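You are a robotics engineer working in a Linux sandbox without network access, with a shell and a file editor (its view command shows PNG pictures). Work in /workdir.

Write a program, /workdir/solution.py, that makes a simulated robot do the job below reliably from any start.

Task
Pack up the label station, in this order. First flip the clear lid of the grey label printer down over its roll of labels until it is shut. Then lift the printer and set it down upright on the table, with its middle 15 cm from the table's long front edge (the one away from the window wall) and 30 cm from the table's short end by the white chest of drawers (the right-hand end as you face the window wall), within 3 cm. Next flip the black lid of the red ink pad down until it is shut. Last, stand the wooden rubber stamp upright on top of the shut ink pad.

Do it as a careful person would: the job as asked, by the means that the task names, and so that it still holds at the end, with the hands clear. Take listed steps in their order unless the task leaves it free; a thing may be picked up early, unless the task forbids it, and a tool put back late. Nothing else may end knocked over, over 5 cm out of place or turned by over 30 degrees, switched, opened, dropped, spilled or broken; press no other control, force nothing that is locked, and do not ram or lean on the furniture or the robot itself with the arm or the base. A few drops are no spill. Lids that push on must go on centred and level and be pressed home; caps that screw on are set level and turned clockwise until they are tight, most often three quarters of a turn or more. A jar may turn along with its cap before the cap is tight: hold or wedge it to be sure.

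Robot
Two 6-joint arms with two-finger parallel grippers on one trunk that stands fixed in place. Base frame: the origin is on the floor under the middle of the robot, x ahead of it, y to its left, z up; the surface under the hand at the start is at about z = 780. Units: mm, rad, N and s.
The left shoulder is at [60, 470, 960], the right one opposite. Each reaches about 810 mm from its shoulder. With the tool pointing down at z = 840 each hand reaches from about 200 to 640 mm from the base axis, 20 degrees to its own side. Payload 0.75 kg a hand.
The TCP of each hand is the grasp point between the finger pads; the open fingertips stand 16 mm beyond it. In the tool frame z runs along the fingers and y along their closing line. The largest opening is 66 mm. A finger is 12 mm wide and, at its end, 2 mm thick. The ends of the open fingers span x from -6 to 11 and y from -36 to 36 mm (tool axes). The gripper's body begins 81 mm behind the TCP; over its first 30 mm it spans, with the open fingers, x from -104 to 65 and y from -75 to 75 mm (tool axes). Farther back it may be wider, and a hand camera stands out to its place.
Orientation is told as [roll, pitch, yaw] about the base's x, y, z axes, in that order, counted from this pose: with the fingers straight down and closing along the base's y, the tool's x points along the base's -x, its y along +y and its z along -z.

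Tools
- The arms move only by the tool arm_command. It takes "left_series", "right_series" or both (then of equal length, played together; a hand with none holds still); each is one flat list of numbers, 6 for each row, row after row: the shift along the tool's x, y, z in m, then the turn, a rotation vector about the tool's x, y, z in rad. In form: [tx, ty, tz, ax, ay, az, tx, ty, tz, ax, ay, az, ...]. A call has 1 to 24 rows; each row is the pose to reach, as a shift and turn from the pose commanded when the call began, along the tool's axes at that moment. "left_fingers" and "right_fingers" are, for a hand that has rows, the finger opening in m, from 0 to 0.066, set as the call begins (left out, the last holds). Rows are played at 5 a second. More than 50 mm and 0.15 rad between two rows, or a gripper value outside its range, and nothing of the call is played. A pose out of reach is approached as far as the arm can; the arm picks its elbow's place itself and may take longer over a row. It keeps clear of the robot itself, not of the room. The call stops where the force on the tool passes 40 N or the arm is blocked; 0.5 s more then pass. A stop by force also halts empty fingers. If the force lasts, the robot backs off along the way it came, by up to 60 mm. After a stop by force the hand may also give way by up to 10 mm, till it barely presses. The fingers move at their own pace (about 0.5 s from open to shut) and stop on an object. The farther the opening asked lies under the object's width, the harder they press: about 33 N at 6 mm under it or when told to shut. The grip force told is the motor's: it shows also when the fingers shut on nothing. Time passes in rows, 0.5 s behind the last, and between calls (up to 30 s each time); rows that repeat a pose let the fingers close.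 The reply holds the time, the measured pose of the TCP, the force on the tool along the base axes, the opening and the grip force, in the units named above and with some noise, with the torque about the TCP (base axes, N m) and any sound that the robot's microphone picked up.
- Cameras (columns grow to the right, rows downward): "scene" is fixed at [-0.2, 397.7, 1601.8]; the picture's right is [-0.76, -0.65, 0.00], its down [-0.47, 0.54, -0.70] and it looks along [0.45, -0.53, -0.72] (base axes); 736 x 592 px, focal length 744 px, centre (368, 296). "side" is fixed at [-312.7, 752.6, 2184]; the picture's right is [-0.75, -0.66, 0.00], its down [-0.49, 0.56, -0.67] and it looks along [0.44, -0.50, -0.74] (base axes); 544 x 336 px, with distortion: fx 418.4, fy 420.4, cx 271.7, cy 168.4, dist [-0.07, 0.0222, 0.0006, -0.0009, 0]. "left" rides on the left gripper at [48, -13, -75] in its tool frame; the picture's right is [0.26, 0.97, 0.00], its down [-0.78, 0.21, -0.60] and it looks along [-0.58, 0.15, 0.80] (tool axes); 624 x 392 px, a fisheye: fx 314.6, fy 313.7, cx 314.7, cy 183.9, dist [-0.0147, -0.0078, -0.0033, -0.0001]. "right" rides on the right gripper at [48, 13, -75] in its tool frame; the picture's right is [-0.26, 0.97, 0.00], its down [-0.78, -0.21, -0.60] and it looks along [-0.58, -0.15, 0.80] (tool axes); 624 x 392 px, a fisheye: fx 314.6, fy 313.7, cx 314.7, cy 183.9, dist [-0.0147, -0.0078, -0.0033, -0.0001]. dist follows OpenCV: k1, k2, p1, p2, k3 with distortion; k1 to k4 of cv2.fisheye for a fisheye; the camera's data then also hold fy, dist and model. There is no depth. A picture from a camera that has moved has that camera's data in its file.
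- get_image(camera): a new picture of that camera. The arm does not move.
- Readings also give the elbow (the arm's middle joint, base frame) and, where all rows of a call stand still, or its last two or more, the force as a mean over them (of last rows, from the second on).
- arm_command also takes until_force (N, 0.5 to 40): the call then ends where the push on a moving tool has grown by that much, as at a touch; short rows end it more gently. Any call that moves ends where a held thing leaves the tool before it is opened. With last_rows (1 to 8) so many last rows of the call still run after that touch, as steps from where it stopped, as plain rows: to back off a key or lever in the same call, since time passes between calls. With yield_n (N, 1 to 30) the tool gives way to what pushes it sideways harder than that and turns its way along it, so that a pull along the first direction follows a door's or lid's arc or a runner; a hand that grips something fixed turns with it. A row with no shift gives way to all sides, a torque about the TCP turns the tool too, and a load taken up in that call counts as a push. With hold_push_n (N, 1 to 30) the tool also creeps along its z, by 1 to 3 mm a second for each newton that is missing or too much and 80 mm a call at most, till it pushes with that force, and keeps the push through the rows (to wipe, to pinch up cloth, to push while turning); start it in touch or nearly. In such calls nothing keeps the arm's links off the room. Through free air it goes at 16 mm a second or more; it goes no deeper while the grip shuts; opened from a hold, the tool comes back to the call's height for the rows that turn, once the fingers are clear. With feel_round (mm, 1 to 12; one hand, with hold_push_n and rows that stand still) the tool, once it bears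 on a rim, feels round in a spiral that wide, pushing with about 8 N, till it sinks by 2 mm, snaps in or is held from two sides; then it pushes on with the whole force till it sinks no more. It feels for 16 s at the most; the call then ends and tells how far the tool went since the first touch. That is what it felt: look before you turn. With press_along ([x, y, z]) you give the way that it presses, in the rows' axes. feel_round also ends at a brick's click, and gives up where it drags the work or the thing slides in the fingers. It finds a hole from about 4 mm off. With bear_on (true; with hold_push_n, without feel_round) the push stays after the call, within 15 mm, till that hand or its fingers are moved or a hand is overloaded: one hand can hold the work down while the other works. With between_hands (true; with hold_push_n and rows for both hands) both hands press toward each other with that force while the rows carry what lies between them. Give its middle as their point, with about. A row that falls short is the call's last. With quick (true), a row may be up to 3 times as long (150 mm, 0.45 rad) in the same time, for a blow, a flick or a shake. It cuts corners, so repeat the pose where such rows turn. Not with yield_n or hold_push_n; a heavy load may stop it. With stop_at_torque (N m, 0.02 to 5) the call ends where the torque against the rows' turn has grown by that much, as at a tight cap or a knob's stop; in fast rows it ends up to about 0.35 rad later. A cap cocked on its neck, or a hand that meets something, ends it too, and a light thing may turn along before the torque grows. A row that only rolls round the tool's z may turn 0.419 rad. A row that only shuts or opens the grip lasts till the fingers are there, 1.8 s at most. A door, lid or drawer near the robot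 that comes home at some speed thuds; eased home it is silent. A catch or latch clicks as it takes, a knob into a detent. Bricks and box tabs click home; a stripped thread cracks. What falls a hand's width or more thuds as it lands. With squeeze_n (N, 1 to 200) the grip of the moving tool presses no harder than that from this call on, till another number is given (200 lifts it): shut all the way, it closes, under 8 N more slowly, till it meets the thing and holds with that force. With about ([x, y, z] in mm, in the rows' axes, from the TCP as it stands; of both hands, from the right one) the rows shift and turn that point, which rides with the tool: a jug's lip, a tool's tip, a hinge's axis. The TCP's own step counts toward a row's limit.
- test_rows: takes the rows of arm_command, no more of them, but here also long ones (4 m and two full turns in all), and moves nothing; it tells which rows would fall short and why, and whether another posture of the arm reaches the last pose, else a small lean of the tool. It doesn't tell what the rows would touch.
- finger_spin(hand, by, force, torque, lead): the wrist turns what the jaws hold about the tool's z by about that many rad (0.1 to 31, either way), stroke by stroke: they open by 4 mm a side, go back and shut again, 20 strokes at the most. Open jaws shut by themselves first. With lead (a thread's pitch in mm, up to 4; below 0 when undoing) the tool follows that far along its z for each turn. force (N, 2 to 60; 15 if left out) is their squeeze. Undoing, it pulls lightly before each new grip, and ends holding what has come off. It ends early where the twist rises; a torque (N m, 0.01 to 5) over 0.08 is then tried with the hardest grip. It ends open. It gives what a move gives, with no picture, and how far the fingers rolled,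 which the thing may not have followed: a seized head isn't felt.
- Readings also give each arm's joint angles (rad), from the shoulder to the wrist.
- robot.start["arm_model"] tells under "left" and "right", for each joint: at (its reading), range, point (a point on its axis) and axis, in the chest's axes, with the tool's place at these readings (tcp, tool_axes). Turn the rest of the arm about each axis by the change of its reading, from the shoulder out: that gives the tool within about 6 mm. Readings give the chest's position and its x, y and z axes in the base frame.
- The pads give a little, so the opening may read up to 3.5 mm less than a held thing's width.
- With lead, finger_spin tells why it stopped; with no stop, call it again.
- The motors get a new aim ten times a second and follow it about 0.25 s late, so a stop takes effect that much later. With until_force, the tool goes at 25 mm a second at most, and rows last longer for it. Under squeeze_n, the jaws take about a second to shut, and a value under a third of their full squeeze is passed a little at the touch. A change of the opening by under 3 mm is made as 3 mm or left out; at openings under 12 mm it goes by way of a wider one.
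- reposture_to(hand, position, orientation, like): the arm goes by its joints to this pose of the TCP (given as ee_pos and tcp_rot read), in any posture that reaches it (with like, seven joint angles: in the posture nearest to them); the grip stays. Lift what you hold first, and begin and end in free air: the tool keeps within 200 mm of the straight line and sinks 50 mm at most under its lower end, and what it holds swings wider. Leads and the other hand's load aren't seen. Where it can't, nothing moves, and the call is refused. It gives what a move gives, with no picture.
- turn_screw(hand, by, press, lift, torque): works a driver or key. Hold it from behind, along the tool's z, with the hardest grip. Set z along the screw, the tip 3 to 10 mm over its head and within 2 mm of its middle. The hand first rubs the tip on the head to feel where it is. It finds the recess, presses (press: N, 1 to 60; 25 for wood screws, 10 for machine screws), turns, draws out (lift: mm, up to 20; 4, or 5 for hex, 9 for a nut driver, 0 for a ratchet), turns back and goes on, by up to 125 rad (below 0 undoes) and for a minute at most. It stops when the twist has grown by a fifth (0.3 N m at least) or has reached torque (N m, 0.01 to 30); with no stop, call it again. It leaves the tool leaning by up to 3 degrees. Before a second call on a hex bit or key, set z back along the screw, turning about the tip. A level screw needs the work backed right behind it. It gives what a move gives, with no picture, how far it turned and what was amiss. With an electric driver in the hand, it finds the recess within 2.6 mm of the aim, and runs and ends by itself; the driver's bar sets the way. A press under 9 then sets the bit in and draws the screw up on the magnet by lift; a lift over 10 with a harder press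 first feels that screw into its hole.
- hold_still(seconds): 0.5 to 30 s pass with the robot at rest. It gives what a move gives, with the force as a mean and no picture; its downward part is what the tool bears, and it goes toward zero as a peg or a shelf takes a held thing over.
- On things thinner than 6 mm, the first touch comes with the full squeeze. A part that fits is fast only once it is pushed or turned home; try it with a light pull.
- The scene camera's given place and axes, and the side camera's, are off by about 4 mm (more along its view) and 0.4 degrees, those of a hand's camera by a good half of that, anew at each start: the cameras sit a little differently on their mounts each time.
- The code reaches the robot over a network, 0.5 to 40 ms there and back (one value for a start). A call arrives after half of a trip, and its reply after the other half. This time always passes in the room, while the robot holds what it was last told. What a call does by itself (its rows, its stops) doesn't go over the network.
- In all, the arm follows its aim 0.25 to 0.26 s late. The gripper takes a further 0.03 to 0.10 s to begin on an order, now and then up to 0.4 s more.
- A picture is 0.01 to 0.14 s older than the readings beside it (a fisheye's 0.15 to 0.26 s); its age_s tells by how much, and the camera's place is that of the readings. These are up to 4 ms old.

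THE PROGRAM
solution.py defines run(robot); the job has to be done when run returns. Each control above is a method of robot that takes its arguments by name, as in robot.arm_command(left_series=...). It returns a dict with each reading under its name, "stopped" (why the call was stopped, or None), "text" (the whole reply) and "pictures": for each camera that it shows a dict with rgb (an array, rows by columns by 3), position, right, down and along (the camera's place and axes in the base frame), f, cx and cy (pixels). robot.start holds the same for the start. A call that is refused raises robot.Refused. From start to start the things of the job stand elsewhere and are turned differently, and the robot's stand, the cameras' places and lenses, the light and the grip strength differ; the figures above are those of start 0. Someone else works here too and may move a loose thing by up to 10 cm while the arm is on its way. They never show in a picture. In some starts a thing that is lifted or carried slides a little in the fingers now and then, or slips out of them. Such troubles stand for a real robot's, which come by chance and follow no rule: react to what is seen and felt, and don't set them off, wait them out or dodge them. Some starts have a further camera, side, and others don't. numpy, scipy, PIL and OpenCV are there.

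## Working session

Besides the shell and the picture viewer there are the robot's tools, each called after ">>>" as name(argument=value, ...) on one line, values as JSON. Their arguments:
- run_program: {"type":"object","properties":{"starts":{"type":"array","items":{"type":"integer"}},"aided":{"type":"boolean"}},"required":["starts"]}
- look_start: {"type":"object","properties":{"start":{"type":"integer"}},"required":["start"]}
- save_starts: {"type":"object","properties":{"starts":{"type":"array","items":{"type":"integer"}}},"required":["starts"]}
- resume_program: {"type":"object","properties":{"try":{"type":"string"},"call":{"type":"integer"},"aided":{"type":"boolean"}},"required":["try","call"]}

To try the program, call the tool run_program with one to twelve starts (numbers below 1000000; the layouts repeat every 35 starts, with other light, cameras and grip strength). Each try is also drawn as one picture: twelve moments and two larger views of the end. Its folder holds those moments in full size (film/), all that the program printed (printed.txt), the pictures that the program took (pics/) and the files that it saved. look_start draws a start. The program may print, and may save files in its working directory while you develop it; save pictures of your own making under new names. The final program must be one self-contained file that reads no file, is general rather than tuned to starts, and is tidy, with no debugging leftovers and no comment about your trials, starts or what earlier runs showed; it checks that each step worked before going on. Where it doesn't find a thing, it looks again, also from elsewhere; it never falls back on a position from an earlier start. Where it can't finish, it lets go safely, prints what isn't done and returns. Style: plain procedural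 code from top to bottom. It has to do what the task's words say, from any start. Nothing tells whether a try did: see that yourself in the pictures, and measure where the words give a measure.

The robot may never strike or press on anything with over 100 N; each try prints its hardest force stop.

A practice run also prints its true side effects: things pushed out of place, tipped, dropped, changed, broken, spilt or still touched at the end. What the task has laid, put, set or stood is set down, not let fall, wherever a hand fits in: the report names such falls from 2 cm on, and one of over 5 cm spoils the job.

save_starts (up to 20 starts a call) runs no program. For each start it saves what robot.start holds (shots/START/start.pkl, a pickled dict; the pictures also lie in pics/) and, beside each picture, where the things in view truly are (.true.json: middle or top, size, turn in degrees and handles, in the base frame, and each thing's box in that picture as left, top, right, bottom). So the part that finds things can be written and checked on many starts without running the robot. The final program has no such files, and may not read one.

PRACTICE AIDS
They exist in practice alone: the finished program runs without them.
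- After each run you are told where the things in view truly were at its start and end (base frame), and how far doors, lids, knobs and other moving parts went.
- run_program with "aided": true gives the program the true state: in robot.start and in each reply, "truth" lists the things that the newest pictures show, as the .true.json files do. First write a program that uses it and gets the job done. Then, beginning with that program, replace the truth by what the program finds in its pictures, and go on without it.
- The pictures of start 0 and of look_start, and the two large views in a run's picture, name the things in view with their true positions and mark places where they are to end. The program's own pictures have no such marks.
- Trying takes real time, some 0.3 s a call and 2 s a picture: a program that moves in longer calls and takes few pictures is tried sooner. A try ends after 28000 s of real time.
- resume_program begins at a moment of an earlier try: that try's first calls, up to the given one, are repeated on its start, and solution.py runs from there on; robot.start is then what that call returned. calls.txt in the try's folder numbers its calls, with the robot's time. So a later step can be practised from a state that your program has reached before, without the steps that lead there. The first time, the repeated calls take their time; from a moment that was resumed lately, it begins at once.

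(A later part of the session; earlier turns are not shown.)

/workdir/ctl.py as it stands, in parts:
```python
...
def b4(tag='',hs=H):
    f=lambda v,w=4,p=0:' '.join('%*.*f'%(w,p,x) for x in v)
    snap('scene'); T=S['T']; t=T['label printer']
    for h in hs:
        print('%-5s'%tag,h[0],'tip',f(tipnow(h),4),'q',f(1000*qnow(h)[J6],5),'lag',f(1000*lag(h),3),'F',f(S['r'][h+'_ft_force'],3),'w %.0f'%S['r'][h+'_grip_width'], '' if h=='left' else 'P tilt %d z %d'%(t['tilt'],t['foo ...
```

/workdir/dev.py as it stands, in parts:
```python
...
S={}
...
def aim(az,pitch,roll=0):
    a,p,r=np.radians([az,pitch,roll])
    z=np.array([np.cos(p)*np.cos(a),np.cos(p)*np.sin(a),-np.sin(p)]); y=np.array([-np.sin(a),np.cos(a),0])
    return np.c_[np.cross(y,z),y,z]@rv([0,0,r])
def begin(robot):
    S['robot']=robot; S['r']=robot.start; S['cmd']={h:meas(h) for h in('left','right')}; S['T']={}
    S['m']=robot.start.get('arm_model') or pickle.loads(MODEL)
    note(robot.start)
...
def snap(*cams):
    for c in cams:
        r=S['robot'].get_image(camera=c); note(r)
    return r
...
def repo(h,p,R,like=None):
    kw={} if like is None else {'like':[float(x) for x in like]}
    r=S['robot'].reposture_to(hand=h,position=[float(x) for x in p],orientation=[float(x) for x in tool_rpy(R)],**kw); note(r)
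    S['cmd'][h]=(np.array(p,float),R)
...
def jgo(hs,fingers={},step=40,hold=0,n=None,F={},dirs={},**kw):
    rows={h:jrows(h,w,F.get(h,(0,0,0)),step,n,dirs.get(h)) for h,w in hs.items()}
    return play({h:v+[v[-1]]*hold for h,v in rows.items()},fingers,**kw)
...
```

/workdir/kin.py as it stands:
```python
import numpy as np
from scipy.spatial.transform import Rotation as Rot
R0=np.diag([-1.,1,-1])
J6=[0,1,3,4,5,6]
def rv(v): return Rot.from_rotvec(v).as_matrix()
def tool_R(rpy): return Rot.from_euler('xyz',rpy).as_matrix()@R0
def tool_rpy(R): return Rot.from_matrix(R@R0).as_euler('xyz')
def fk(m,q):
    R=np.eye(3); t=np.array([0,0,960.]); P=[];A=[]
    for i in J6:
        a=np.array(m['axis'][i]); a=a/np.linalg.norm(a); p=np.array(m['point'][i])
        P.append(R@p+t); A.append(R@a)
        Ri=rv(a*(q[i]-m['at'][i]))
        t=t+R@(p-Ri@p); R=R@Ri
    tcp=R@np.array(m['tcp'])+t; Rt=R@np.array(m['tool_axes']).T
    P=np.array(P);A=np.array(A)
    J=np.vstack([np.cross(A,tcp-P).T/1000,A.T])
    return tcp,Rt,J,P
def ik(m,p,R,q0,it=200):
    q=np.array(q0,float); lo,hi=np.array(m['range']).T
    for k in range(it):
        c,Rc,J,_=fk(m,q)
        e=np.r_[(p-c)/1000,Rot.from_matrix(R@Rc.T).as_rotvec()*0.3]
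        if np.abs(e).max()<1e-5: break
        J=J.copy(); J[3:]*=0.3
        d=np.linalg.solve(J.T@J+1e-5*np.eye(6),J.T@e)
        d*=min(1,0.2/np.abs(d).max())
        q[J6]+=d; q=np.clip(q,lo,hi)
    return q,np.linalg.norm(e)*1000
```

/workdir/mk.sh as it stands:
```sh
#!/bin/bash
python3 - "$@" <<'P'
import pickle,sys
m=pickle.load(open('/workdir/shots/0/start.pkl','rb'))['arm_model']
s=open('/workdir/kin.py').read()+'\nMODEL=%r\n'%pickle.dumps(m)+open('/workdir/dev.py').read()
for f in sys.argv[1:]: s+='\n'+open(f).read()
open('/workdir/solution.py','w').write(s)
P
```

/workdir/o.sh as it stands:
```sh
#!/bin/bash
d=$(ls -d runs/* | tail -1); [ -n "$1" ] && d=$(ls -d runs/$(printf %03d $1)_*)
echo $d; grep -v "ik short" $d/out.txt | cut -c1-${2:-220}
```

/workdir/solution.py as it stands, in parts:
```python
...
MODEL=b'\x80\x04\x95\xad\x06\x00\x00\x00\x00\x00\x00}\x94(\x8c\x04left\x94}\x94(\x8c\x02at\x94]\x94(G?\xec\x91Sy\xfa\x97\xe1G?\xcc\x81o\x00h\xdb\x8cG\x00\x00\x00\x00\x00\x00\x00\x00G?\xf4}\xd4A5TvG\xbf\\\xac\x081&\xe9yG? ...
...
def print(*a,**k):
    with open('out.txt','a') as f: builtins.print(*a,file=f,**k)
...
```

```bash
cd /workdir && ./o.sh
```

```text
runs/020_start12
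free  l tip  314  -62  834 q  1276   616  1618 -1114   476  1529 lag   8   8   6   8  15  -4 F  -6  14   6 w 36 
free  r tip  508 -196  825 q   188   880  1300  1063  1370 -2166 lag  -4  -1   2  -8   5   4 F   6   0   5 w 50 P tilt 0 z 780 sw,key,roll 859 858 828
N16   l tip  337  -70  834 q  1234   656  1539 -1042   466  1426 lag  24  13  25  17   5  -1 F -17  21   4 w 38 
N16   r tip  492 -187  814 q   211   864  1382  1096  1326 -2189 lag -61  35 -13   3 -29  10 F  33  -6 -10 w 53 P tilt 0 z 780 sw,key,roll 859 858 828
0     l tip  337  -70  834 q  1234   656  1534 -1012   468  1391 lag  24  25  23  19  -1  -5 F -14  16  -0 w 38 
1     l tip  336  -70  834 q  1234   656  1529  -986   475  1360 lag  24  38  22  18  -2  -5 F -12  15  -5 w 38 
1     r tip  491 -186  814 q   213   864  1384  1094  1326 -2187 lag -59  35 -11   1 -29  12 F  31  -7  -8 w 53 P tilt 0 z 780 sw,key,roll 859 858 828
2     l tip  335  -70  833 q  1234   656  1525  -960   480  1328 lag  24  50  23  17  -6  -7 F -11   8  -9 w 38 
3     l tip  334  -69  834 q  1234   654  1517  -925   494  1288 lag  24  60  19  26  -2 -18 F -10   6 -12 w 38 
3     r tip  490 -185  815 q   216   862  1386  1093  1328 -2187 lag -56  33  -9  -0 -27  12 F  29  -5  -8 w 53 P tilt 0 z 780 sw,key,roll 859 858 828
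4     l tip  334  -68  834 q  1236   654  1513  -901   503  1260 lag  26  72  21  25  -3 -17 F  -9   5 -16 w 38 
5     l tip  334  -68  837 q  1236   649  1504  -871   518  1232 lag  26  78  18  30   1 -17 F -11   6 -16 w 38 
5     r tip  488 -184  815 q   218   862  1386  1093  1330 -2187 lag -54  33  -9  -0 -25  12 F  26  -6  -8 w 53 P tilt 0 z 780 sw,key,roll 860 858 828
6     l tip  334  -68  846 q  1236   635  1499  -848   531  1206 lag  26  75  20  30   3 -16 F -11   7 -16 w 38 
7     l tip  335  -70  854 q  1236   625  1489  -824   543  1180 lag  26  76  17  31   4 -15 F -11   6 -14 w 38 
7     r tip  488 -184  815 q   220   860  1388  1093  1330 -2189 lag -52  31  -7  -0 -25  10 F  24  -6  -8 w 53 P tilt 3 z 779 sw,key,roll 868 865 831
8     l tip  335  -71  863 q  1236   611  1478  -803   557  1152 lag  26  72  14  29   6 -17 F -12   7 -15 w 38 
```

```bash
cd /workdir && cat >> ctl.py <<'E'
def corner_R(az,pitch,close):
    z=aim(az,pitch)[:,2]; c=np.array([np.cos(np.radians(close)),np.sin(np.radians(close)),0]); y=c-np.array([0,0,1.])*(c@z)/z[2]; y/=np.linalg.norm(y)
    if y@aim(az,pitch)[:,1]<0: y=-y
    return np.c_[np.cross(y,z),y,z]
E
cat > e13.py <<'E'
def run(robot):
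    begin(robot); snap('scene')
    repo('left',[280,50,980],aim(-35,60)); repo('right',[430,-330,1000],aim(90,50)); S['J']={}
    c=np.array(S['T']['label printer']['centre']); c[2]=0
    g={'left':(c+[-81+11,65-11,834],corner_R(-38,50,45)),'right':(c+[109-11,-65+11,820],corner_R(105,45,45))}
    u=np.array([190,-130,0.]); u/=np.linalg.norm(u); sg={'left':-1,'right':1}
    P=lambda out,z:{h:(g[h][0]+sg[h]*u*out+[0,0,z],g[h][1]) for h in H}
    jgo({h:[P(40,110)[h],P(15,0)[h]] for h in H},fingers={'left':56,'right':56},hold=1)
    jgo({h:[P(0,0)[h]] for h in H},hold=1); b4('free')
    jgo({h:[P(0,0)[h]] for h in H},hold=8,fingers={'left':0,'right':0},squeeze_n=12,dirs={h:{1:0,2:0} for h in H}); b4('pinch')
    for z in (0,4,8,12,16,20):
        jgo({h:[P(0,z)[h]] for h in H},F={h:(0,0,-min(z,4)*2) for h in H},hold=1); b4(z)
        if S['r']['stopped']: break
E
./mk.sh ctl.py e13.py
```

```text
(no output)
```

>>> resume_program(try="016_start12", call=6, aided=true)

```text
start 12: the program ran to its end; ended at 26 s after 14 calls; force stops 0; side effects: label printer is still touched; picture: runs/021_start12/film.png
truly, at the start (base frame, mm): printer lid middle [553.0, -125.0, 890.0], turned to 105.0 degrees (shut 0.0, open 105.0); label printer middle [405.0, -125.0, 820.0], turned -90.0 degrees; sorting table top [706.0, 257.0, 780.0], turned -90.0 degrees; ink pad lid middle [345.0, 214.0, 822.0], turned to 100.3 degrees (shut 0.0, open 178.0); rubber stamp middle [515.0, 308.0, 819.0], turned -153.0 degrees; ink pad middle [389.0, 192.0, 787.0], turned 63.0 degrees; printer power switch middle [356.0, -85.0, 859.0], turned to -12.0 degrees (shut -12.0, open 12.0); print key middle [357.0, -165.0, 858.0], slid to -0.0 (shut 0.0, open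 3.0); printer lid latch middle [392.0, -170.0, 864.0], slid to -0.0 (shut 0.0, open 6.0); label roll middle [449.0, -125.0, 828.0], turned 0.0 degrees; mailing bag middle [665.0, 241.0, 793.0], turned -164.0 degrees
truly, at the end (base frame, mm): printer lid middle [453.0, -130.0, 868.0], turned to -0.0 degrees (shut 0.0, open 105.0); label printer middle [399.0, -134.0, 819.0], turned -85.0 degrees; sorting table top [706.0, 257.0, 780.0], turned -90.0 degrees; ink pad lid middle [345.0, 214.0, 822.0], turned to 100.3 degrees (shut 0.0, open 178.0); rubber stamp middle [515.0, 308.0, 819.0], turned -153.0 degrees; ink pad middle [389.0, 192.0, 787.0], turned 63.0 degrees; printer power switch middle [347.0, -98.0, 859.0], turned to -12.0 degrees (shut -12.0, open 12.0); label roll middle [443.0, -132.0, 828.0], turned 4.0 degrees; print key middle [354.0, -178.0, 858.0], slid to -0.0 (shut 0.0, open 3.0); printer lid latch middle [390.0, -180.0, 864.0], slid to -0.0 (shut 0.0, open 6.0); delivery card middle [630.0, -260.0, 780.0], turned -90.0 degrees; parcel scale tare button middle [655.0, -101.0, 809.0], slid to -0.0 (shut 0.0, open 2.0); parcel scale middle [770.0, -20.0, 794.0], turned -90.0 degrees
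truly, parts that move: printer lid turns from 0 (shut) to 105 (open) degrees: 105 at the start, -0 to 105 on the way, -0 at the end; ink pad lid turns from 0 (shut) to 178 (open) degrees: 100.3 at the start, 100.3 to 100.3 on the way, 100.3 at the end; printer power switch turns from -12 (shut) to 12 (open) degrees: -12 at the start, -12 to -12 on the way, -12 at the end; print key slides from 0 (shut) to 3 (open) mm: -0 at the start, -0 to -0 on the way, -0 at the end; printer lid latch slides from 0 (shut) to 6 (open) mm: -0 at the start, -0 to -0 on the way, -0 at the end; parcel scale tare button slides from 0 (shut) to 2 (open) mm: -0 at the start, -0 to -0 on the way, -0 at the end
```

```bash
cd /workdir && ./o.sh
```

```text
runs/021_start12
free  l tip  334  -72  836 q  1223   660  1473  -764   515   984 lag   3   5  14  -3  -3   6 F  -6  18   3 w 56 
free  r tip  503 -181  817 q   286   775  1370   873  1168 -2665 lag  -5  51  -6  -8  11   4 F  22   5  -7 w 56 P tilt 0 z 780 sw,key,roll 859 858 828
pinch l tip  334  -69  834 q  1225   660  1471  -756   532   983 lag   5  23   5   5  14   5 F  -5   9   2 w 30 
pinch r tip  511 -187  817 q   274   771  1368   874  1148 -2665 lag -17  29  -1  -7  -9   4 F  12  -1   0 w 23 P tilt 0 z 780 sw,key,roll 859 858 828
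0     l tip  333  -70  834 q  1227   660  1473  -757   532   986 lag   7  23   7   4  14   8 F  -3  -0   4 w 28 
0     r tip  512 -189  817 q   269   771  1368   873  1148 -2665 lag -22  29  -1  -8  -9   4 F   9  -3   0 w 18 P tilt 0 z 780 sw,key,roll 859 858 828
4     l tip  327  -74  836 q  1237   658  1470  -740   529   967 lag  17  63  24  17  10   1 F  -6   3 -11 w 24 
4     r tip  516 -191  829 q   260   752  1365   873  1159 -2658 lag -31  49   7 -17 -15  -1 F   7  -5  -9 w 3 P tilt 0 z 780 sw,key,roll 859 858 828
  >> ['stopped in row 2 (right hand): the held thing left the tool; the commanded pose is now the measured one']
8     l tip  324  -75  836 q  1239   658  1470  -737   529   970 lag  -1   1  -0  -1   1   2 F  -2  -5   2 w 20 
8     r tip  519 -192  837 q   257   744  1358   876  1169 -2658 lag   0   0   1   0  -1  -1 F  -6  -2   0 w 0 P tilt 0 z 780 sw,key,roll 859 858 828
```

```bash
cd /workdir && cat > arm.py <<'E'
import numpy as np
import cv2
from scipy.spatial.transform import Rotation

HANDS = ('left', 'right')
TABLE_Z = 780.0
UP = np.array([0.0, 0.0, 1.0])

# ---------------------------------------------------------------- arm kinematics

JOINTS = [0, 1, 3, 4, 5, 6]
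TOOL_DOWN = np.diag([-1.0, 1.0, -1.0])
TIP = 16.0
STIFFNESS = np.array([150.0, 200.0, 200.0, 75.0, 80.0, 60.0])
STATE = {}


def turn(vector):
    return Rotation.from_rotvec(vector).as_matrix()


def turn_between(a, b):
    return Rotation.from_matrix(b @ a.T).as_rotvec()


def yaw_turn(degrees):
    return turn([0, 0, np.radians(degrees)])


def heading(degrees):
    return yaw_turn(degrees)[:, 0]


def azimuth(v):
    return np.degrees(np.arctan2(v[1], v[0]))


def unit(v):
    return v / np.linalg.norm(v)


def aim(az, pitch, closing=None):
    """Tool axes: fingers toward az and pitched down; seen from above they close along `closing`."""
    z = heading(az) * np.cos(np.radians(pitch)) - UP * np.sin(np.radians(pitch))
    y = heading(az + 90)
    if closing is not None:
        c = heading(closing)
        c = unit(c - UP * (c @ z) / z[2])
        y = c if c @ y > 0 else -c
    return np.c_[np.cross(y, z), y, z]


def forward(hand, q):
    """Fingertip point, tool axes, Jacobian at the fingertips and a point on each joint's axis."""
    m = STATE['model'][hand]
    R, t = np.eye(3), STATE['chest']
    points, axes = [], []
    for i, angle in zip(JOINTS, q):
        a, p = unit(np.array(m['axis'][i])), np.array(m['point'][i])
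        points.append(R @ p + t)
        axes.append(R @ a)
        step = turn(a * (angle - m['at'][i]))
        t = t + R @ (p - step @ p)
        R = R @ step
    tool = R @ np.array(m['tool_axes']).T
    u, _, vt = np.linalg.svd(tool)
    tool = u @ vt
    tip = R @ np.array(m['tcp']) + t + TIP * tool[:, 2]
    points, axes = np.array(points), np.array(axes)
    return tip, tool, np.vstack([np.cross(axes, tip - points).T / 1000, axes.T]), points


def inverse(hand, tip, tool, q):
    """Joint angles near q for a pose, and how many mm they miss it by."""
    low, high = np.array(STATE['model'][hand]['range'])[JOINTS].T
    weight = np.array([1, 1, 1, 0.3, 0.3, 0.3])
    for _ in range(80):
        p, R, J, _ = forward(hand, q)
        miss = np.r_[(tip - p) / 1000, turn_between(R, tool)] * weight
        if np.abs(miss).max() < 2e-5:
            break
        J = J * weight[:, None]
        d = np.linalg.solve(J.T @ J + 1e-5 * np.eye(6), J.T @ miss)
        q = np.clip(q + d * min(1, 0.2 / np.abs(d).max()), low, high)
    return q, 1000 * np.linalg.norm(miss)


def shoulder(hand):
    return np.array(STATE['model'][hand]['point'][1]) + STATE['chest']


def stretch(hand, tip, tool):
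    """Distance from the shoulder to the wrist."""
    return np.linalg.norm(tip - 216 * tool[:, 2] - shoulder(hand))


def posture(hand, tip, tool):
    """The elbow-up joint angles for a pose that keep the wrist farthest from its limits."""
    out = tip - 216 * tool[:, 2] - shoulder(hand)
    now = joints(hand)
    waist = now[0] + np.radians(azimuth(forward(hand, now)[3][4] - shoulder(hand)) - azimuth(out))
    tries = [inverse(hand, tip, tool, np.array([waist, 0.6, 1.3, roll, 1.0, spin]))
             for roll in (-1.0, 1.0) for spin in (-1.8, 0.0, 1.8)]
    return min(tries, key=lambda t: t[1] + abs(t[0][3]) + 0.3 * abs(t[0][5]) + 5 * (t[0][4] < 0))


# ---------------------------------------------------------------- moving the soft arms

def note(reply):
    if 'time' in reply:
        STATE['reading'] = reply
    if 'truth' in reply:  # DEV
        for t in reply['truth']: STATE.setdefault('T', {})[t['name']] = t  # DEV
    return reply


def joints(hand):
    return np.array(STATE['reading'][hand + '_joint angles'])[JOINTS]


def measured(hand):
    r = STATE['reading']
    tool = Rotation.from_euler('xyz', r[hand + '_tcp_rot']).as_matrix() @ TOOL_DOWN
    return np.array(r[hand + '_ee_pos']) + TIP * tool[:, 2], tool


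def planned(hand):
    return forward(hand, STATE[hand]['q'])[:2]


def lag(hand):
    """How far each joint stands from its command, which measures the torque on it."""
    q = joints(hand)
    return q - inverse(hand, *STATE[hand]['command'], q)[0]


def restart_plan(hand, command):
    STATE[hand] = dict(command=command, q=joints(hand), way=np.zeros(6), load=np.zeros(3), trim=np.zeros(6))


def between(a, b, step, swing=0.13):
    """Poses from a (left out) to b, at most step mm and swing rad apart."""
    w = turn_between(a[1], b[1])
    n = max(1, int(np.ceil(max(np.linalg.norm(b[0] - a[0]) / step, np.linalg.norm(w) / swing))))
    return [(a[0] + (b[0] - a[0]) * k / n, turn(w * k / n) @ a[1]) for k in range(1, n + 1)]


def play(rows, fingers=None, **options):
    """Send commanded fingertip poses for one or both hands; returns why they were stopped, if so."""
    count = max(len(r) for r in rows.values())
    rows = {h: r + r[-1:] * (count - len(r)) for h, r in rows.items()}
    STATE['heard'] = ''
    for first in range(0, count, 24):
        call = dict(options)
        for h, r in rows.items():
            p, R = STATE[h]['command']
            tcp = p - TIP * R[:, 2]
            call[h + '_series'] = [float(v) for t, T in r[first:first + 24] for v in np.r_[
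                R.T @ (t - TIP * T[:, 2] - tcp) / 1000, Rotation.from_matrix(R.T @ T).as_rotvec()]]
            if fingers and h in fingers:
                call[h + '_fingers'] = fingers[h] / 1000
        reply = note(STATE['robot'].arm_command(**call))
        STATE['heard'] += ' '.join(line for line in reply['text'].split('\n') if line.startswith('heard'))
        dev_reply(reply)  # DEV
        if reply['stopped'] or 'out of reach' in reply['text']:
            for h in rows:
                restart_plan(h, measured(h))
            return reply['stopped'] or 'out of reach'
        for h, r in rows.items():
            STATE[h]['command'] = r[first:first + 24][-1]
    return None


def command_for(hand, q, load, way):
    """The pose to command so that the joints come to rest at q despite sag, load and friction."""
    _, tool, J, points = forward(hand, q)
    lever = np.linalg.norm((points[4] + 100 * tool[:, 2] - points[0])[:2])
    sag = np.array([0, 0.005 + 3.3e-5 * lever, 0.0058, 0, 0, 0])
    friction = np.array([0.001, 0.008 + 2e-5 * lever, 0.0072, 0.002, 0.003, 0.003])
    return forward(hand, q - J[:3].T @ load / STIFFNESS - sag + friction * way - STATE[hand]['trim'])[:2]


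def plan_rows(hand, poses, load, step, by_turns):
    arm = STATE[hand]
    line = [planned(hand)]
    for pose in poses:
        line += between(line[-1], pose, step)
    commands, first_load = [], arm['load']
    for k, pose in enumerate(line[1:], 1):
        before, q = arm['q'], inverse(hand, *pose, arm['q'])[0]
        way = np.clip(arm['way'] + (q - before) / 0.001, -1, 1)
        arm.update(q=q, way=way, load=first_load + (load - first_load) * k / (len(line) - 1))
        if by_turns:
            # Near full stretch the friction of shoulder and elbow together reads as a large
            # force, so the two are driven one after the other.
            half = np.where(np.arange(6) == 1, before, q)
            commands += [command_for(hand, half, arm['load'], way * [1, 0, 1, 1, 1, 1])] * 2
            commands += [command_for(hand, q, arm['load'], way * [1, 1, 0, 1, 1, 1])] * 2
        else:
            commands.append(command_for(hand, q, arm['load'], way))
    rows = [arm['command']]
    for c in commands:
        rows += between(rows[-1], c, 45, 0.145)
    return rows[1:]


def move(paths, step=40, loads=None, fingers=None, hold=0, by_turns=False, **options):
    """Take the fingertips through lists of poses; loads are the forces expected on the hands."""
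    rows = {h: plan_rows(h, poses, np.array((loads or {}).get(h, (0, 0, 0)), float), step, by_turns)
            for h, poses in paths.items()}
    return play({h: r + r[-1:] * hold for h, r in rows.items()}, fingers, **options)


def correct(hand, miss, gain):
    """Learn from how far the fingertips stopped short of their plan."""
    _, tool, J, _ = forward(hand, joints(hand))
    J = J * np.array([1, 1, 1, 0.15, 0.15, 0.15])[:, None]
    miss = np.r_[miss / 1000, 0.15 * turn_between(tool, planned(hand)[1])]
    STATE[hand]['trim'] -= gain * np.linalg.solve(J.T @ J + 1e-4 * np.eye(6), J.T @ miss)


def shortfall(hand):
    return planned(hand)[0] - measured(hand)[0]


def swing_to(hand, tip, tool):
    """A move by the joints through free air, into a posture of our choice."""
    q = posture(hand, tip, tool)[0]
    like = np.zeros(7)
    like[JOINTS] = q
    note(STATE['robot'].reposture_to(
        hand=hand, position=(tip - TIP * tool[:, 2]).tolist(), like=like.tolist(),
        orientation=Rotation.from_matrix(tool @ TOOL_DOWN).as_euler('xyz').tolist()))
    restart_plan(hand, (tip, tool))


def begin(robot):
    STATE.update(robot=robot, reading=robot.start)
    STATE.update(model=robot.start.get('arm_model') or pickle.loads(MODEL), chest=np.array([0, 0, 960.0]))  # DEV
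    note(robot.start)
    for h in HANDS:
        restart_plan(h, measured(h))
E
cat > dbg.py <<'E'
import pickle, builtins
import numpy as np
np.set_printoptions(precision=1,suppress=True,linewidth=200)
def dprint(*a,**k):
    with open('out.txt','a') as f: builtins.print(*a,file=f,**k)
def fmt(v,w=4,p=0): return ' '.join('%*.*f'%(w,p,x) for x in v)
def dev_reply(r):
    extra=[l for l in r['text'].split('\n') if not l.startswith(('left_','right_','time','chest','left joints','right joints','truth','stops so far'))]
    if extra: dprint('  >>',[l[:150] for l in extra])
def snap(c='scene'):
    return note(STATE['robot'].get_image(camera=c))
def truth(n): return STATE['T'][n]
def b3(tag='',pic=True):
    o='%-6s'%tag
    for h in HANDS:
        o+=' %s z%4.0f d%3.0f e%s |F|%2.0f lag%s;'%(h[0].upper(),measured(h)[0][2],stretch(h,*measured(h)),fmt(-shortfall(h),3),np.linalg.norm(STATE['reading'][h+'_ft_force']),fmt(1000*lag(h)[[1,2]],3))
    o+=' f '+fmt(squeeze_force(),3)
    if pic:
        snap(); t=truth('label printer'); o+=' P %s yaw %d tilt %d z %d'%(fmt(t['centre']),t['yaw'],t['tilt'],t['foot_top_z'][0])
    dprint(o)
E
cat > carry.py <<'E'


# ---------------------------------------------------------------- the printer

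# Printer frame: origin on the table under its middle, x from the label tray to the lid's hinge.
HINGE = np.array([110.0, 0.0, 63.0])
CORNER = {'left': np.array([-81.0, 65.0, 56.0]), 'right': np.array([109.0, -65.0, 40.0])}
OPENING = {'left': 38.0, 'right': 50.0}
OUTWARD = {'left': -1, 'right': 1}
SQUEEZE = 13.0
HALF_WEIGHT = 4.5
LIFT = {'left': 42.0, 'right': 35.0}


def on_table(place, point):
    """A point given in a thing's own frame, for its place (x, y, yaw)."""
    return np.array([place[0], place[1], TABLE_Z]) + yaw_turn(place[2]) @ point


def shut_printer_lid(place):
    R = yaw_turn(place[2])
    at = lambda *offset: on_table(place, HINGE + offset)
    sweep, press = aim(68 + place[2], 42), aim(50 + place[2], 55)
    swing_to('right', at(40, -150, 170), sweep)
    arc = [at(88 * -np.cos(a) + 40 * np.sin(a), -35, 88 * np.sin(a) + 40 * np.cos(a) + 5)
           for a in np.radians([100, 85, 70, 55, 40, 25, 10])]
    move({'right': [(at(90, -100, 80), sweep), (at(90, -35, 80), sweep)]}, fingers={'right': 0})
    move({'right': [(p, sweep) for p in arc] + [(at(-88, -15, 52), press)]}, step=15)
    move({'right': [(at(-88, -15, 36), press)]}, step=6, loads={'right': (0, 0, 15)}, hold=2)
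    clicked = 'click' in STATE['heard']
    move({'right': [(at(-88, -15, 70), press), (at(-88, -110, 130), press)]})
    return clicked


def corner_tool(hand, tip, yaw):
    """How a hand stands on its corner of the printer: steep where it can, flatter far out."""
    if hand == 'left':
        tools = [aim(azimuth(tip - shoulder(hand)) + 21, pitch, 45 + yaw) for pitch in np.arange(54, 17, -0.25)]
    else:
        tools = [aim(az + yaw, 40, 22 + yaw) for az in np.arange(110, 99, -0.25)]
    return next((t for t in tools if stretch(hand, tip, t) < 530), tools[-1])


def corner_tips(place):
    """Midpoints between the open fingertips when these bear on both faces of a corner."""
    tips = {}
    for h, closing in (('left', 45), ('right', 22)):
        inward = heading(closing)[:2] * [-1, 1] * OUTWARD[h] * OPENING[h] / 2
        tips[h] = on_table(place, CORNER[h] + np.r_[inward, 0])
    return tips


def squeeze_force():
    """The level force on the right hand, from how far it twists the two waists."""
    rows = [OUTWARD[h] * np.cross(measured(h)[0] - shoulder(h), UP)[:2] / 1000 for h in HANDS]
    return np.linalg.solve(rows, [STIFFNESS[0] * lag(h)[0] for h in HANDS])


def hold_step(hold, tips, yaw, squeeze, weight, gain=0.5):
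    """Move both hands one small step while they press toward each other; returns the squeeze felt."""
    line = unit((tips['right'] - tips['left']) * [1, 1, 0])
    poses = {h: [(tips[h], corner_tool(h, tips[h], yaw))] for h in HANDS}
    loads = {h: OUTWARD[h] * line * (squeeze + hold['extra']) - weight * UP for h in HANDS}
    far = max(stretch(h, *poses[h][0]) for h in HANDS) > 535
    if move(poses, step=50 if far else 6, loads=loads, by_turns=far):
        return None
    felt = squeeze_force() @ line[:2]
    if gain:
        miss = {h: shortfall(h) for h in HANDS}
        common = (miss['left'] + miss['right']) @ line / 2
        for h in HANDS:
            correct(h, miss[h] + line * (common - miss[h] @ line), gain)
        hold['extra'] += gain * (squeeze - felt)
    hold['tips'], hold['yaw'] = tips, yaw
    return felt


def carry_printer(place, goal):
    tips = corner_tips(place)
    line = unit((tips['right'] - tips['left']) * [1, 1, 0])
    off = lambda h, out, up: tips[h] + OUTWARD[h] * out * line + up * UP
    tools = {h: corner_tool(h, tips[h], place[2]) for h in HANDS}
    for h in HANDS:
        swing_to(h, off(h, 25, 150), tools[h])
    move({h: [(off(h, 25, 40), tools[h])] for h in HANDS}, fingers=OPENING)
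    move({h: [(off(h, 22, 0), tools[h])] for h in HANDS}, step=15)
    b3('free')  # DEV
    hold = dict(extra=0.0)
    for out in np.arange(12, -26, -4):
        felt = hold_step(hold, {h: off(h, out, 0) for h in HANDS}, place[2], 0, 0, gain=0)
        b3('in %d' % out, False)  # DEV
        if felt is None or felt > 5:
            break
    for squeeze in (6, 9, SQUEEZE, SQUEEZE):
        hold_step(hold, hold['tips'], place[2], squeeze - 5, 0)
    b3('held')  # DEV
    tips = hold['tips']
    for share in (0.05, 0.15, 0.3, 0.5, 0.75, 1):
        hold_step(hold, {h: tips[h] + share * LIFT[h] * UP for h in HANDS}, place[2], SQUEEZE, HALF_WEIGHT)
        b3('up', share in (0.3, 1))  # DEV
    start = np.array([place[0], place[1], 0])
    def carried(share, height):
        p = place + share * (goal - place)
        return {h: np.r_[p[:2], 0] + yaw_turn(p[2] - place[2]) @ (tips[h] - start) + height[h] * UP for h in HANDS}, p[2]
    share = 0
    length = max(np.linalg.norm(carried(1, LIFT)[0][h] - carried(0, LIFT)[0][h]) for h in HANDS)
    k = 0  # DEV
    while share < 1:
        far = max(stretch(h, *planned(h)) for h in HANDS) > 533
        share = min(1, share + (4 if far else 12) / length)
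        if hold_step(hold, *carried(share, LIFT), SQUEEZE, HALF_WEIGHT) is None:
            return False
        k += 1  # DEV
        if k % 2 == 0: b3('%.2f' % share, k % 4 == 0)  # DEV
    for height, weight in ((0.75, 1), (0.5, 1), (0.3, 1), (0.15, 0.5), (0, 0), (-0.05, 0)):
        if hold_step(hold, *carried(1, {h: height * LIFT[h] for h in HANDS}), SQUEEZE, weight * HALF_WEIGHT) is None:
            return False
        b3('down', height <= 0.3)  # DEV
    tips = {h: measured(h)[0] for h in HANDS}
    line = unit((tips['right'] - tips['left']) * [1, 1, 0])
    hold['extra'] = 0
    hold_step(hold, tips, goal[2], 0, 0, gain=0)
    tools = {h: planned(h)[1] for h in HANDS}
    move({h: [(off(h, 20, 5), tools[h]), (off(h, 40, 110), tools[h])] for h in HANDS}, step=20)
    b3('off')  # DEV
    return True
E
cat > t1.py <<'E'
def tplace():
    snap(); t=truth('label printer'); return np.array([*t['centre'][:2],t['yaw']+90.])
def run(robot):
    begin(robot)
    swing_to('left',np.array([330,330,1040.]),aim(-30,80))
    dprint('click',shut_printer_lid(tplace()))
    place=tplace(); tb=truth('sorting table')['top']; g=np.array([tb[0]-276-7,tb[1]-508,0.])
    for yaw,short in [(0,0),(-5,0),(-10,0),(-15,0),(-18,0),(-18,5),(-18,10),(-18,15),(-18,20),(-18,30),(-18,40)]:
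        goal=g+np.r_[short*unit((shoulder('left')-g)[:2]),yaw]
        t=corner_tips(goal)['left']; d=stretch('left',t,corner_tool('left',t,yaw))
        if d<(545 if yaw>-18 else 572): break
    dprint('goal',g,goal,d)
    carry_printer(place,goal); dprint(tplace(),truth('printer lid')['now'])
E
cat > mk2.sh <<'E'
#!/bin/bash
python3 - "$@" <<'P'
import pickle,sys
m=pickle.load(open('/workdir/shots/0/start.pkl','rb'))['arm_model']
s='MODEL=%r\n'%pickle.dumps(m)+open('/workdir/dbg.py').read()+open('/workdir/arm.py').read()
for f in sys.argv[1:]: s+=open(f).read()
open('/workdir/solution.py','w').write(s)
P
E
chmod +x mk2.sh; ./mk2.sh carry.py t1.py; python3 -c "
import pickle; s=pickle.load(open('shots/0/start.pkl','rb')); print([k for k in s]); print(s['chest position'])"
```

```text
['stopped', 'text', 'time', 'left_ee_pos', 'left_tcp_rot', 'left_ft_force', 'left_wrist_torque', 'left_grip_width', 'left_gripper_force', 'left_joint angles', 'left_elbow', 'right_ee_pos', 'right_tcp_rot', 'right_ft_force', 'right_wrist_torque', 'right_grip_width', 'right_gripper_force', 'right_joint angles', 'right_elbow', 'chest position', 'chest axes', 'pictures', 'arm_model']
[-0.0, -0.1, 960.0]
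```

>>> run_program(starts=[12], aided=true)

```text
start 12: the program ran to its end; ended at 38 s after 35 calls; force stops 9, the hardest at 40 N; side effects: label printer is still touched; printer lid is still touched; picture: runs/022_start12/film.png
truly, at the start (base frame, mm): printer lid middle [553.0, -125.0, 890.0], turned to 105.0 degrees (shut 0.0, open 105.0); label printer middle [405.0, -125.0, 820.0], turned -90.0 degrees; sorting table top [706.0, 257.0, 780.0], turned -90.0 degrees; ink pad lid middle [345.0, 214.0, 822.0], turned to 100.3 degrees (shut 0.0, open 178.0); rubber stamp middle [515.0, 308.0, 819.0], turned -153.0 degrees; ink pad middle [389.0, 192.0, 787.0], turned 63.0 degrees; printer power switch middle [356.0, -85.0, 859.0], turned to -12.0 degrees (shut -12.0, open 12.0); print key middle [357.0, -165.0, 858.0], slid to -0.0 (shut 0.0, open 3.0); printer lid latch middle [392.0, -170.0, 864.0], slid to -0.0 (shut 0.0, open 6.0); label roll middle [449.0, -125.0, 828.0], turned 0.0 degrees; mailing bag middle [665.0, 241.0, 793.0], turned -164.0 degrees
truly, at the end (base frame, mm): printer lid middle [433.0, -129.0, 868.0], turned to -0.0 degrees (shut 0.0, open 105.0); label printer middle [380.0, -139.0, 820.0], turned -80.0 degrees; sorting table top [706.0, 257.0, 780.0], turned -90.0 degrees; ink pad lid middle [345.0, 214.0, 822.0], turned to 100.3 degrees (shut 0.0, open 178.0); rubber stamp middle [515.0, 308.0, 819.0], turned -153.0 degrees; ink pad middle [389.0, 192.0, 787.0], turned 63.0 degrees; printer power switch middle [325.0, -108.0, 859.0], turned to -12.0 degrees (shut -12.0, open 12.0); label roll middle [422.0, -132.0, 828.0], turned 10.0 degrees; printer lid latch middle [375.0, -185.0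, 864.0], slid to -0.0 (shut 0.0, open 6.0); print key middle [340.0, -187.0, 858.0], slid to -0.0 (shut 0.0, open 3.0); delivery card middle [630.0, -260.0, 780.0], turned -90.0 degrees; parcel scale tare button middle [655.0, -101.0, 809.0], slid to -0.0 (shut 0.0, open 2.0); parcel scale middle [770.0, -20.0, 794.0], turned -90.0 degrees
truly, parts that move: printer lid turns from 0 (shut) to 105 (open) degrees: 105 at the start, -0 to 105 on the way, -0 at the end; ink pad lid turns from 0 (shut) to 178 (open) degrees: 100.3 at the start, 100.3 to 100.3 on the way, 100.3 at the end; printer power switch turns from -12 (shut) to 12 (open) degrees: -12 at the start, -12 to -12 on the way, -12 at the end; print key slides from 0 (shut) to 3 (open) mm: -0 at the start, -0 to -0 on the way, -0 at the end; printer lid latch slides from 0 (shut) to 6 (open) mm: -0 at the start, -0 to -0 on the way, -0 at the end; parcel scale tare button slides from 0 (shut) to 2 (open) mm: -0 at the start, -0 to -0 on the way, -0 at the end; clear key slides from 0 (shut) to 3 (open) mm: -0 at the start, -0 to -0 on the way, -0 at the end
```

```bash
cd /workdir && ./o.sh
```

```text
runs/022_start12
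  >> ['heard: click']
click True
goal [ 423. -251.    0.] [ 423. -251.   -5.] 544.2717056865278
free   L z 836 d478 e -2   1  -0 |F| 7 lag  1   1; R z 818 d520 e  1  -1  -2 |F| 7 lag  6  -6; f   0   1 P  405 -125  820 yaw -90 tilt 0 z 780
in 12  L z 835 d485 e -1   1  -1 |F|18 lag  5  18; R z 815 d515 e  0  -2  -5 |F|24 lag 55 -12; f   0   1
in 8   L z 834 d488 e -1   2  -2 |F|23 lag  2  21; R z 815 d511 e -1  -1  -5 |F|24 lag 51  -6; f   0   1
in 4   L z 833 d491 e -2   3  -3 |F|27 lag  1  26; R z 815 d509 e  2  -4  -5 |F|26 lag 52  -8; f  -1   3
in 0   L z 832 d494 e -2   4  -4 |F|30 lag  3  25; R z 816 d506 e  5  -6  -4 |F|28 lag 48  -4; f  -2   3
in -4  L z 831 d499 e -3   4  -5 |F|26 lag  6  17; R z 817 d504 e  8  -9  -3 |F|28 lag 46  -7; f  -2   5
in -8  L z 831 d502 e -6   3  -5 |F|35 lag  4  26; R z 817 d501 e 11 -11  -3 |F|32 lag 44  -7; f  -1   8
  >> ['stopped in row 1 (left hand): the force on the tool passed its limit at 40 N (the readings are from after the stop); the commanded pose is now the mea']
in -12 L z 830 d505 e  0   0   1 |F|10 lag  1   1; R z 817 d500 e -0   0  -0 |F|10 lag -1   0; f  -0   0
  >> ['stopped in row 1 (right hand): the force on the tool passed its limit at 40 N (the readings are from after the stop); the commanded pose is now the me']
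held   L z 833 d498 e -0  -0   1 |F| 4 lag  1  -0; R z 823 d507 e  0  -0   0 |F| 7 lag -1   2; f  -0  -0 P  402 -135  820 yaw -86 tilt 0 z 780
  >> ['stopped in row 3 (right hand): the force on the tool passed its limit at 40 N (the readings are from after the stop); the commanded pose is now the me']
up     L z 837 d502 e -0  -0   0 |F| 7 lag  0   1; R z 825 d501 e  1  -0   0 |F|12 lag -0   2; f  -0  -0
  >> ['stopped in row 4 (right hand): the force on the tool passed its limit at 40 N (the readings are from after the stop); the commanded pose is now the me']
up     L z 842 d504 e -0  -0   0 |F| 4 lag  0   1; R z 826 d501 e -0   1  -1 |F| 5 lag -0  -2; f  -0   0
  >> ['stopped in row 3 (right hand): the force on the tool passed its limit at 40 N (the readings are from after the stop); the commanded pose is now the me']
up     L z 842 d504 e  0  -0   0 |F|12 lag -1   3; R z 829 d501 e -0   0  -0 |F|10 lag -1   1; f  -0   0 P  397 -143  819 yaw -83 tilt 0 z 780
  >> ['stopped in row 4 (right hand): the force on the tool passed its limit at 40 N (the readings are from after the stop); the commanded pose is now the me']
up     L z 842 d504 e  0  -0   1 |F| 5 lag  1   0; R z 836 d499 e  0   0   0 |F| 7 lag  1  -2; f   0   0
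  >> ['stopped in row 6 (right hand): the force on the tool passed its limit at 40 N (the readings are from after the stop); the commanded pose is now the me']
up     L z 843 d505 e -1  -0   0 |F| 2 lag  0  -0; R z 846 d500 e -0   0   0 |F| 6 lag  1  -2; f  -0  -0
  >> ['stopped in row 5 (right hand): the force on the tool passed its limit at 40 N (the readings are from after the stop); the commanded pose is now the me']
up     L z 845 d506 e  0   0   0 |F| 1 lag  1  -0; R z 857 d500 e -0   0  -1 |F| 8 lag -1  -1; f   0   0 P  387 -138  820 yaw -81 tilt 0 z 780
  >> ['stopped in row 4 (right hand): the force on the tool passed its limit at 40 N (the readings are from after the stop); the commanded pose is now the me']
[ 380. -139.   10.] -0.0
```

```bash
cd /workdir && python3 - <<'E'
import re
s=open('carry.py').read()
s=s.replace("rows = [OUTWARD[h] * np.cross(measured(h)[0] - shoulder(h), UP)[:2] / 1000 for h in HANDS]","rows = [OUTWARD[h] * forward(h, joints(h))[2][:2, 0] for h in HANDS]")
open('carry.py','w').write(s)
s=open('arm.py').read()
s=s.replace("""    now = joints(hand)
    waist = now[0] + np.radians(azimuth(forward(hand, now)[3][4] - shoulder(hand)) - azimuth(out))
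""","""    _, _, J, points = forward(hand, np.array([0, 0.6, 1.3, 0, 1.0, 0]))
    waist = np.radians(azimuth(out) - azimuth(points[4] - shoulder(hand))) * np.sign(J[5, 0])
""")
open('arm.py','w').write(s)
E
./mk2.sh carry.py t1.py
```

```text
(no output)
```

>>> run_program(starts=[12], aided=true)

```text
start 12: the program ran to its end; ended at 44 s after 45 calls; force stops 2, the hardest at 40 N; side effects: printer lid is still touched; picture: runs/023_start12/film.png
truly, at the start (base frame, mm): printer lid middle [553.0, -125.0, 890.0], turned to 105.0 degrees (shut 0.0, open 105.0); label printer middle [405.0, -125.0, 820.0], turned -90.0 degrees; sorting table top [706.0, 257.0, 780.0], turned -90.0 degrees; ink pad lid middle [345.0, 214.0, 822.0], turned to 100.3 degrees (shut 0.0, open 178.0); rubber stamp middle [515.0, 308.0, 819.0], turned -153.0 degrees; ink pad middle [389.0, 192.0, 787.0], turned 63.0 degrees; printer power switch middle [356.0, -85.0, 859.0], turned to -12.0 degrees (shut -12.0, open 12.0); print key middle [357.0, -165.0, 858.0], slid to -0.0 (shut 0.0, open 3.0); printer lid latch middle [392.0, -170.0, 864.0], slid to -0.0 (shut 0.0, open 6.0); label roll middle [449.0, -125.0, 828.0], turned 0.0 degrees; mailing bag middle [665.0, 241.0, 793.0], turned -164.0 degrees
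truly, at the end (base frame, mm): printer lid middle [406.0, -147.0, 868.0], turned to -0.0 degrees (shut 0.0, open 105.0); label printer middle [353.0, -133.0, 820.0], turned -105.0 degrees; sorting table top [706.0, 257.0, 780.0], turned -90.0 degrees; ink pad lid middle [345.0, 214.0, 822.0], turned to 100.3 degrees (shut 0.0, open 178.0); rubber stamp middle [515.0, 308.0, 819.0], turned -153.0 degrees; ink pad middle [389.0, 192.0, 787.0], turned 63.0 degrees; label roll middle [401.0, -144.0, 828.0], turned -13.0 degrees; printer lid latch middle [329.0, -173.0, 864.0], slid to -0.0 (shut 0.0, open 6.0); print key middle [296.0, -159.0, 858.0], slid to -0.0 (shut 0.0, open 3.0); printer power switch middle [316.0, -81.0, 859.0], turned to -12.0 degrees (shut -12.0, open 12.0); delivery card middle [630.0, -260.0, 780.0], turned -90.0 degrees; parcel scale tare button middle [655.0, -101.0, 809.0], slid to -0.0 (shut 0.0, open 2.0); parcel scale middle [770.0, -20.0, 794.0], turned -90.0 degrees
truly, parts that move: printer lid turns from 0 (shut) to 105 (open) degrees: 105 at the start, -0 to 105 on the way, -0 at the end; ink pad lid turns from 0 (shut) to 178 (open) degrees: 100.3 at the start, 100.3 to 100.3 on the way, 100.3 at the end; printer power switch turns from -12 (shut) to 12 (open) degrees: -12 at the start, -12 to -12 on the way, -12 at the end; print key slides from 0 (shut) to 3 (open) mm: -0 at the start, -0 to -0 on the way, -0 at the end; printer lid latch slides from 0 (shut) to 6 (open) mm: -0 at the start, -0 to -0 on the way, -0 at the end; parcel scale tare button slides from 0 (shut) to 2 (open) mm: -0 at the start, -0 to -0 on the way, -0 at the end; clear key slides from 0 (shut) to 3 (open) mm: -0 at the start, -0 to -0 on the way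, -0 at the end
```

```bash
cd /workdir && ./o.sh 23 150
```

```text
runs/023_start12
  >> ['heard: click']
click True
goal [ 423. -251.    0.] [ 423. -251.   -5.] 544.2717056865278
free   L z 836 d477 e -2   1  -0 |F| 7 lag  1   3; R z 818 d521 e  1  -1  -2 |F| 6 lag  6  -6; f   1  -1 P  405 -125  820 yaw -90 tilt 0 z 780
in 12  L z 834 d485 e -1   1  -2 |F|19 lag  5  18; R z 815 d515 e  0  -2  -5 |F|22 lag 51  -9; f   1  -1
in 8   L z 834 d488 e -2   1  -2 |F|21 lag  2  21; R z 815 d511 e -0  -1  -5 |F|22 lag 49  -4; f   1  -0
in 4   L z 833 d493 e -2   3  -3 |F|22 lag  6  15; R z 816 d509 e  2  -4  -4 |F|24 lag 48  -4; f   2  -1
in 0   L z 832 d495 e -1   4  -4 |F|30 lag  5  19; R z 816 d506 e  5  -6  -4 |F|27 lag 46  -4; f   2  -3
in -4  L z 831 d499 e -2   5  -5 |F|30 lag  5  20; R z 816 d504 e  8  -9  -4 |F|28 lag 46  -9; f   3  -4
  >> ['stopped in row 1 (left hand): the held thing left the tool; the commanded pose is now the measured one']
held   L z 834 d501 e -6  -2  -2 |F|20 lag 46  15; R z 821 d502 e  6  -9   1 |F|29 lag 31  -2; f   7  -6 P  401 -133  820 yaw -87 tilt 1 z 780
up     L z 837 d501 e -6  -4  -1 |F|21 lag 74  11; R z 826 d505 e  6  -7   5 |F|20 lag 33   1; f  12  -8
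up     L z 837 d501 e -6  -3  -6 |F|37 lag 91  -4; R z 827 d505 e  6  -7   2 |F|17 lag 32   4; f  12  -9
  >> ['stopped in row 2 (left hand): the force on the tool passed its limit at 40 N (the readings are from after the stop); the commanded pose is now 
up     L z 835 d499 e -0  -0  -0 |F| 3 lag -1   2; R z 828 d506 e -0  -1  -1 |F| 8 lag -1  -1; f  -0   0 P  402 -132  820 yaw -87 tilt 0 z 780
up     L z 842 d504 e -7  -3 -15 |F|24 lag 88  22; R z 844 d503 e  6  -6   7 |F|31 lag 35  -6; f   9  -6
  >> ['stopped in row 2 (left hand): the force on the tool passed its limit at 40 N (the readings are from after the stop); the commanded pose is now 
up     L z 842 d504 e  0   0  -0 |F| 4 lag -0  -1; R z 846 d505 e  0  -0   0 |F| 3 lag  0  -0; f   0   0
up     L z 906 d508 e 11  -5  28 |F| 9 lag 26  14; R z 863 d502 e -7   9   8 |F|24 lag 32   6; f   0  -2 P  385 -121  820 yaw -83 tilt 0 z 780
0.18   L z 895 d537 e 23  -8  17 |F|25 lag-18  12; R z 864 d489 e-21  22   9 |F|25 lag 16  -1; f   1  -1
0.36   L z 890 d553 e 41 -11  12 |F|21 lag-13   4; R z 858 d473 e-37  32   3 |F|25 lag  8  -7; f   0  -1 P  367 -125  820 yaw -93 tilt 0 z 780
0.54   L z 886 d568 e 60 -15   8 |F|24 lag -8  -4; R z 853 d457 e-54  41  -2 |F|17 lag 11  -8; f  -0  -1
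0.72   L z 886 d581 e 79 -15   8 |F|29 lag -8  -5; R z 850 d441 e-68  52  -5 |F|19 lag 17  -8; f  -0   1 P  354 -130  819 yaw -103 tilt 0 z 780
0.90   L z 917 d595 e 93 -16  39 |F|24 lag-42 -26; R z 850 d425 e-81  62  -5 |F|17 lag 20   2; f   3   2
  >> ['left hand out of reach, approached as far as the arm can: row 1 (row 1: joint 2 at its end (1 is at the shoulder); short by 23.0 mm and 0.087 r
[ 353. -133.  -15.] -0.0
```

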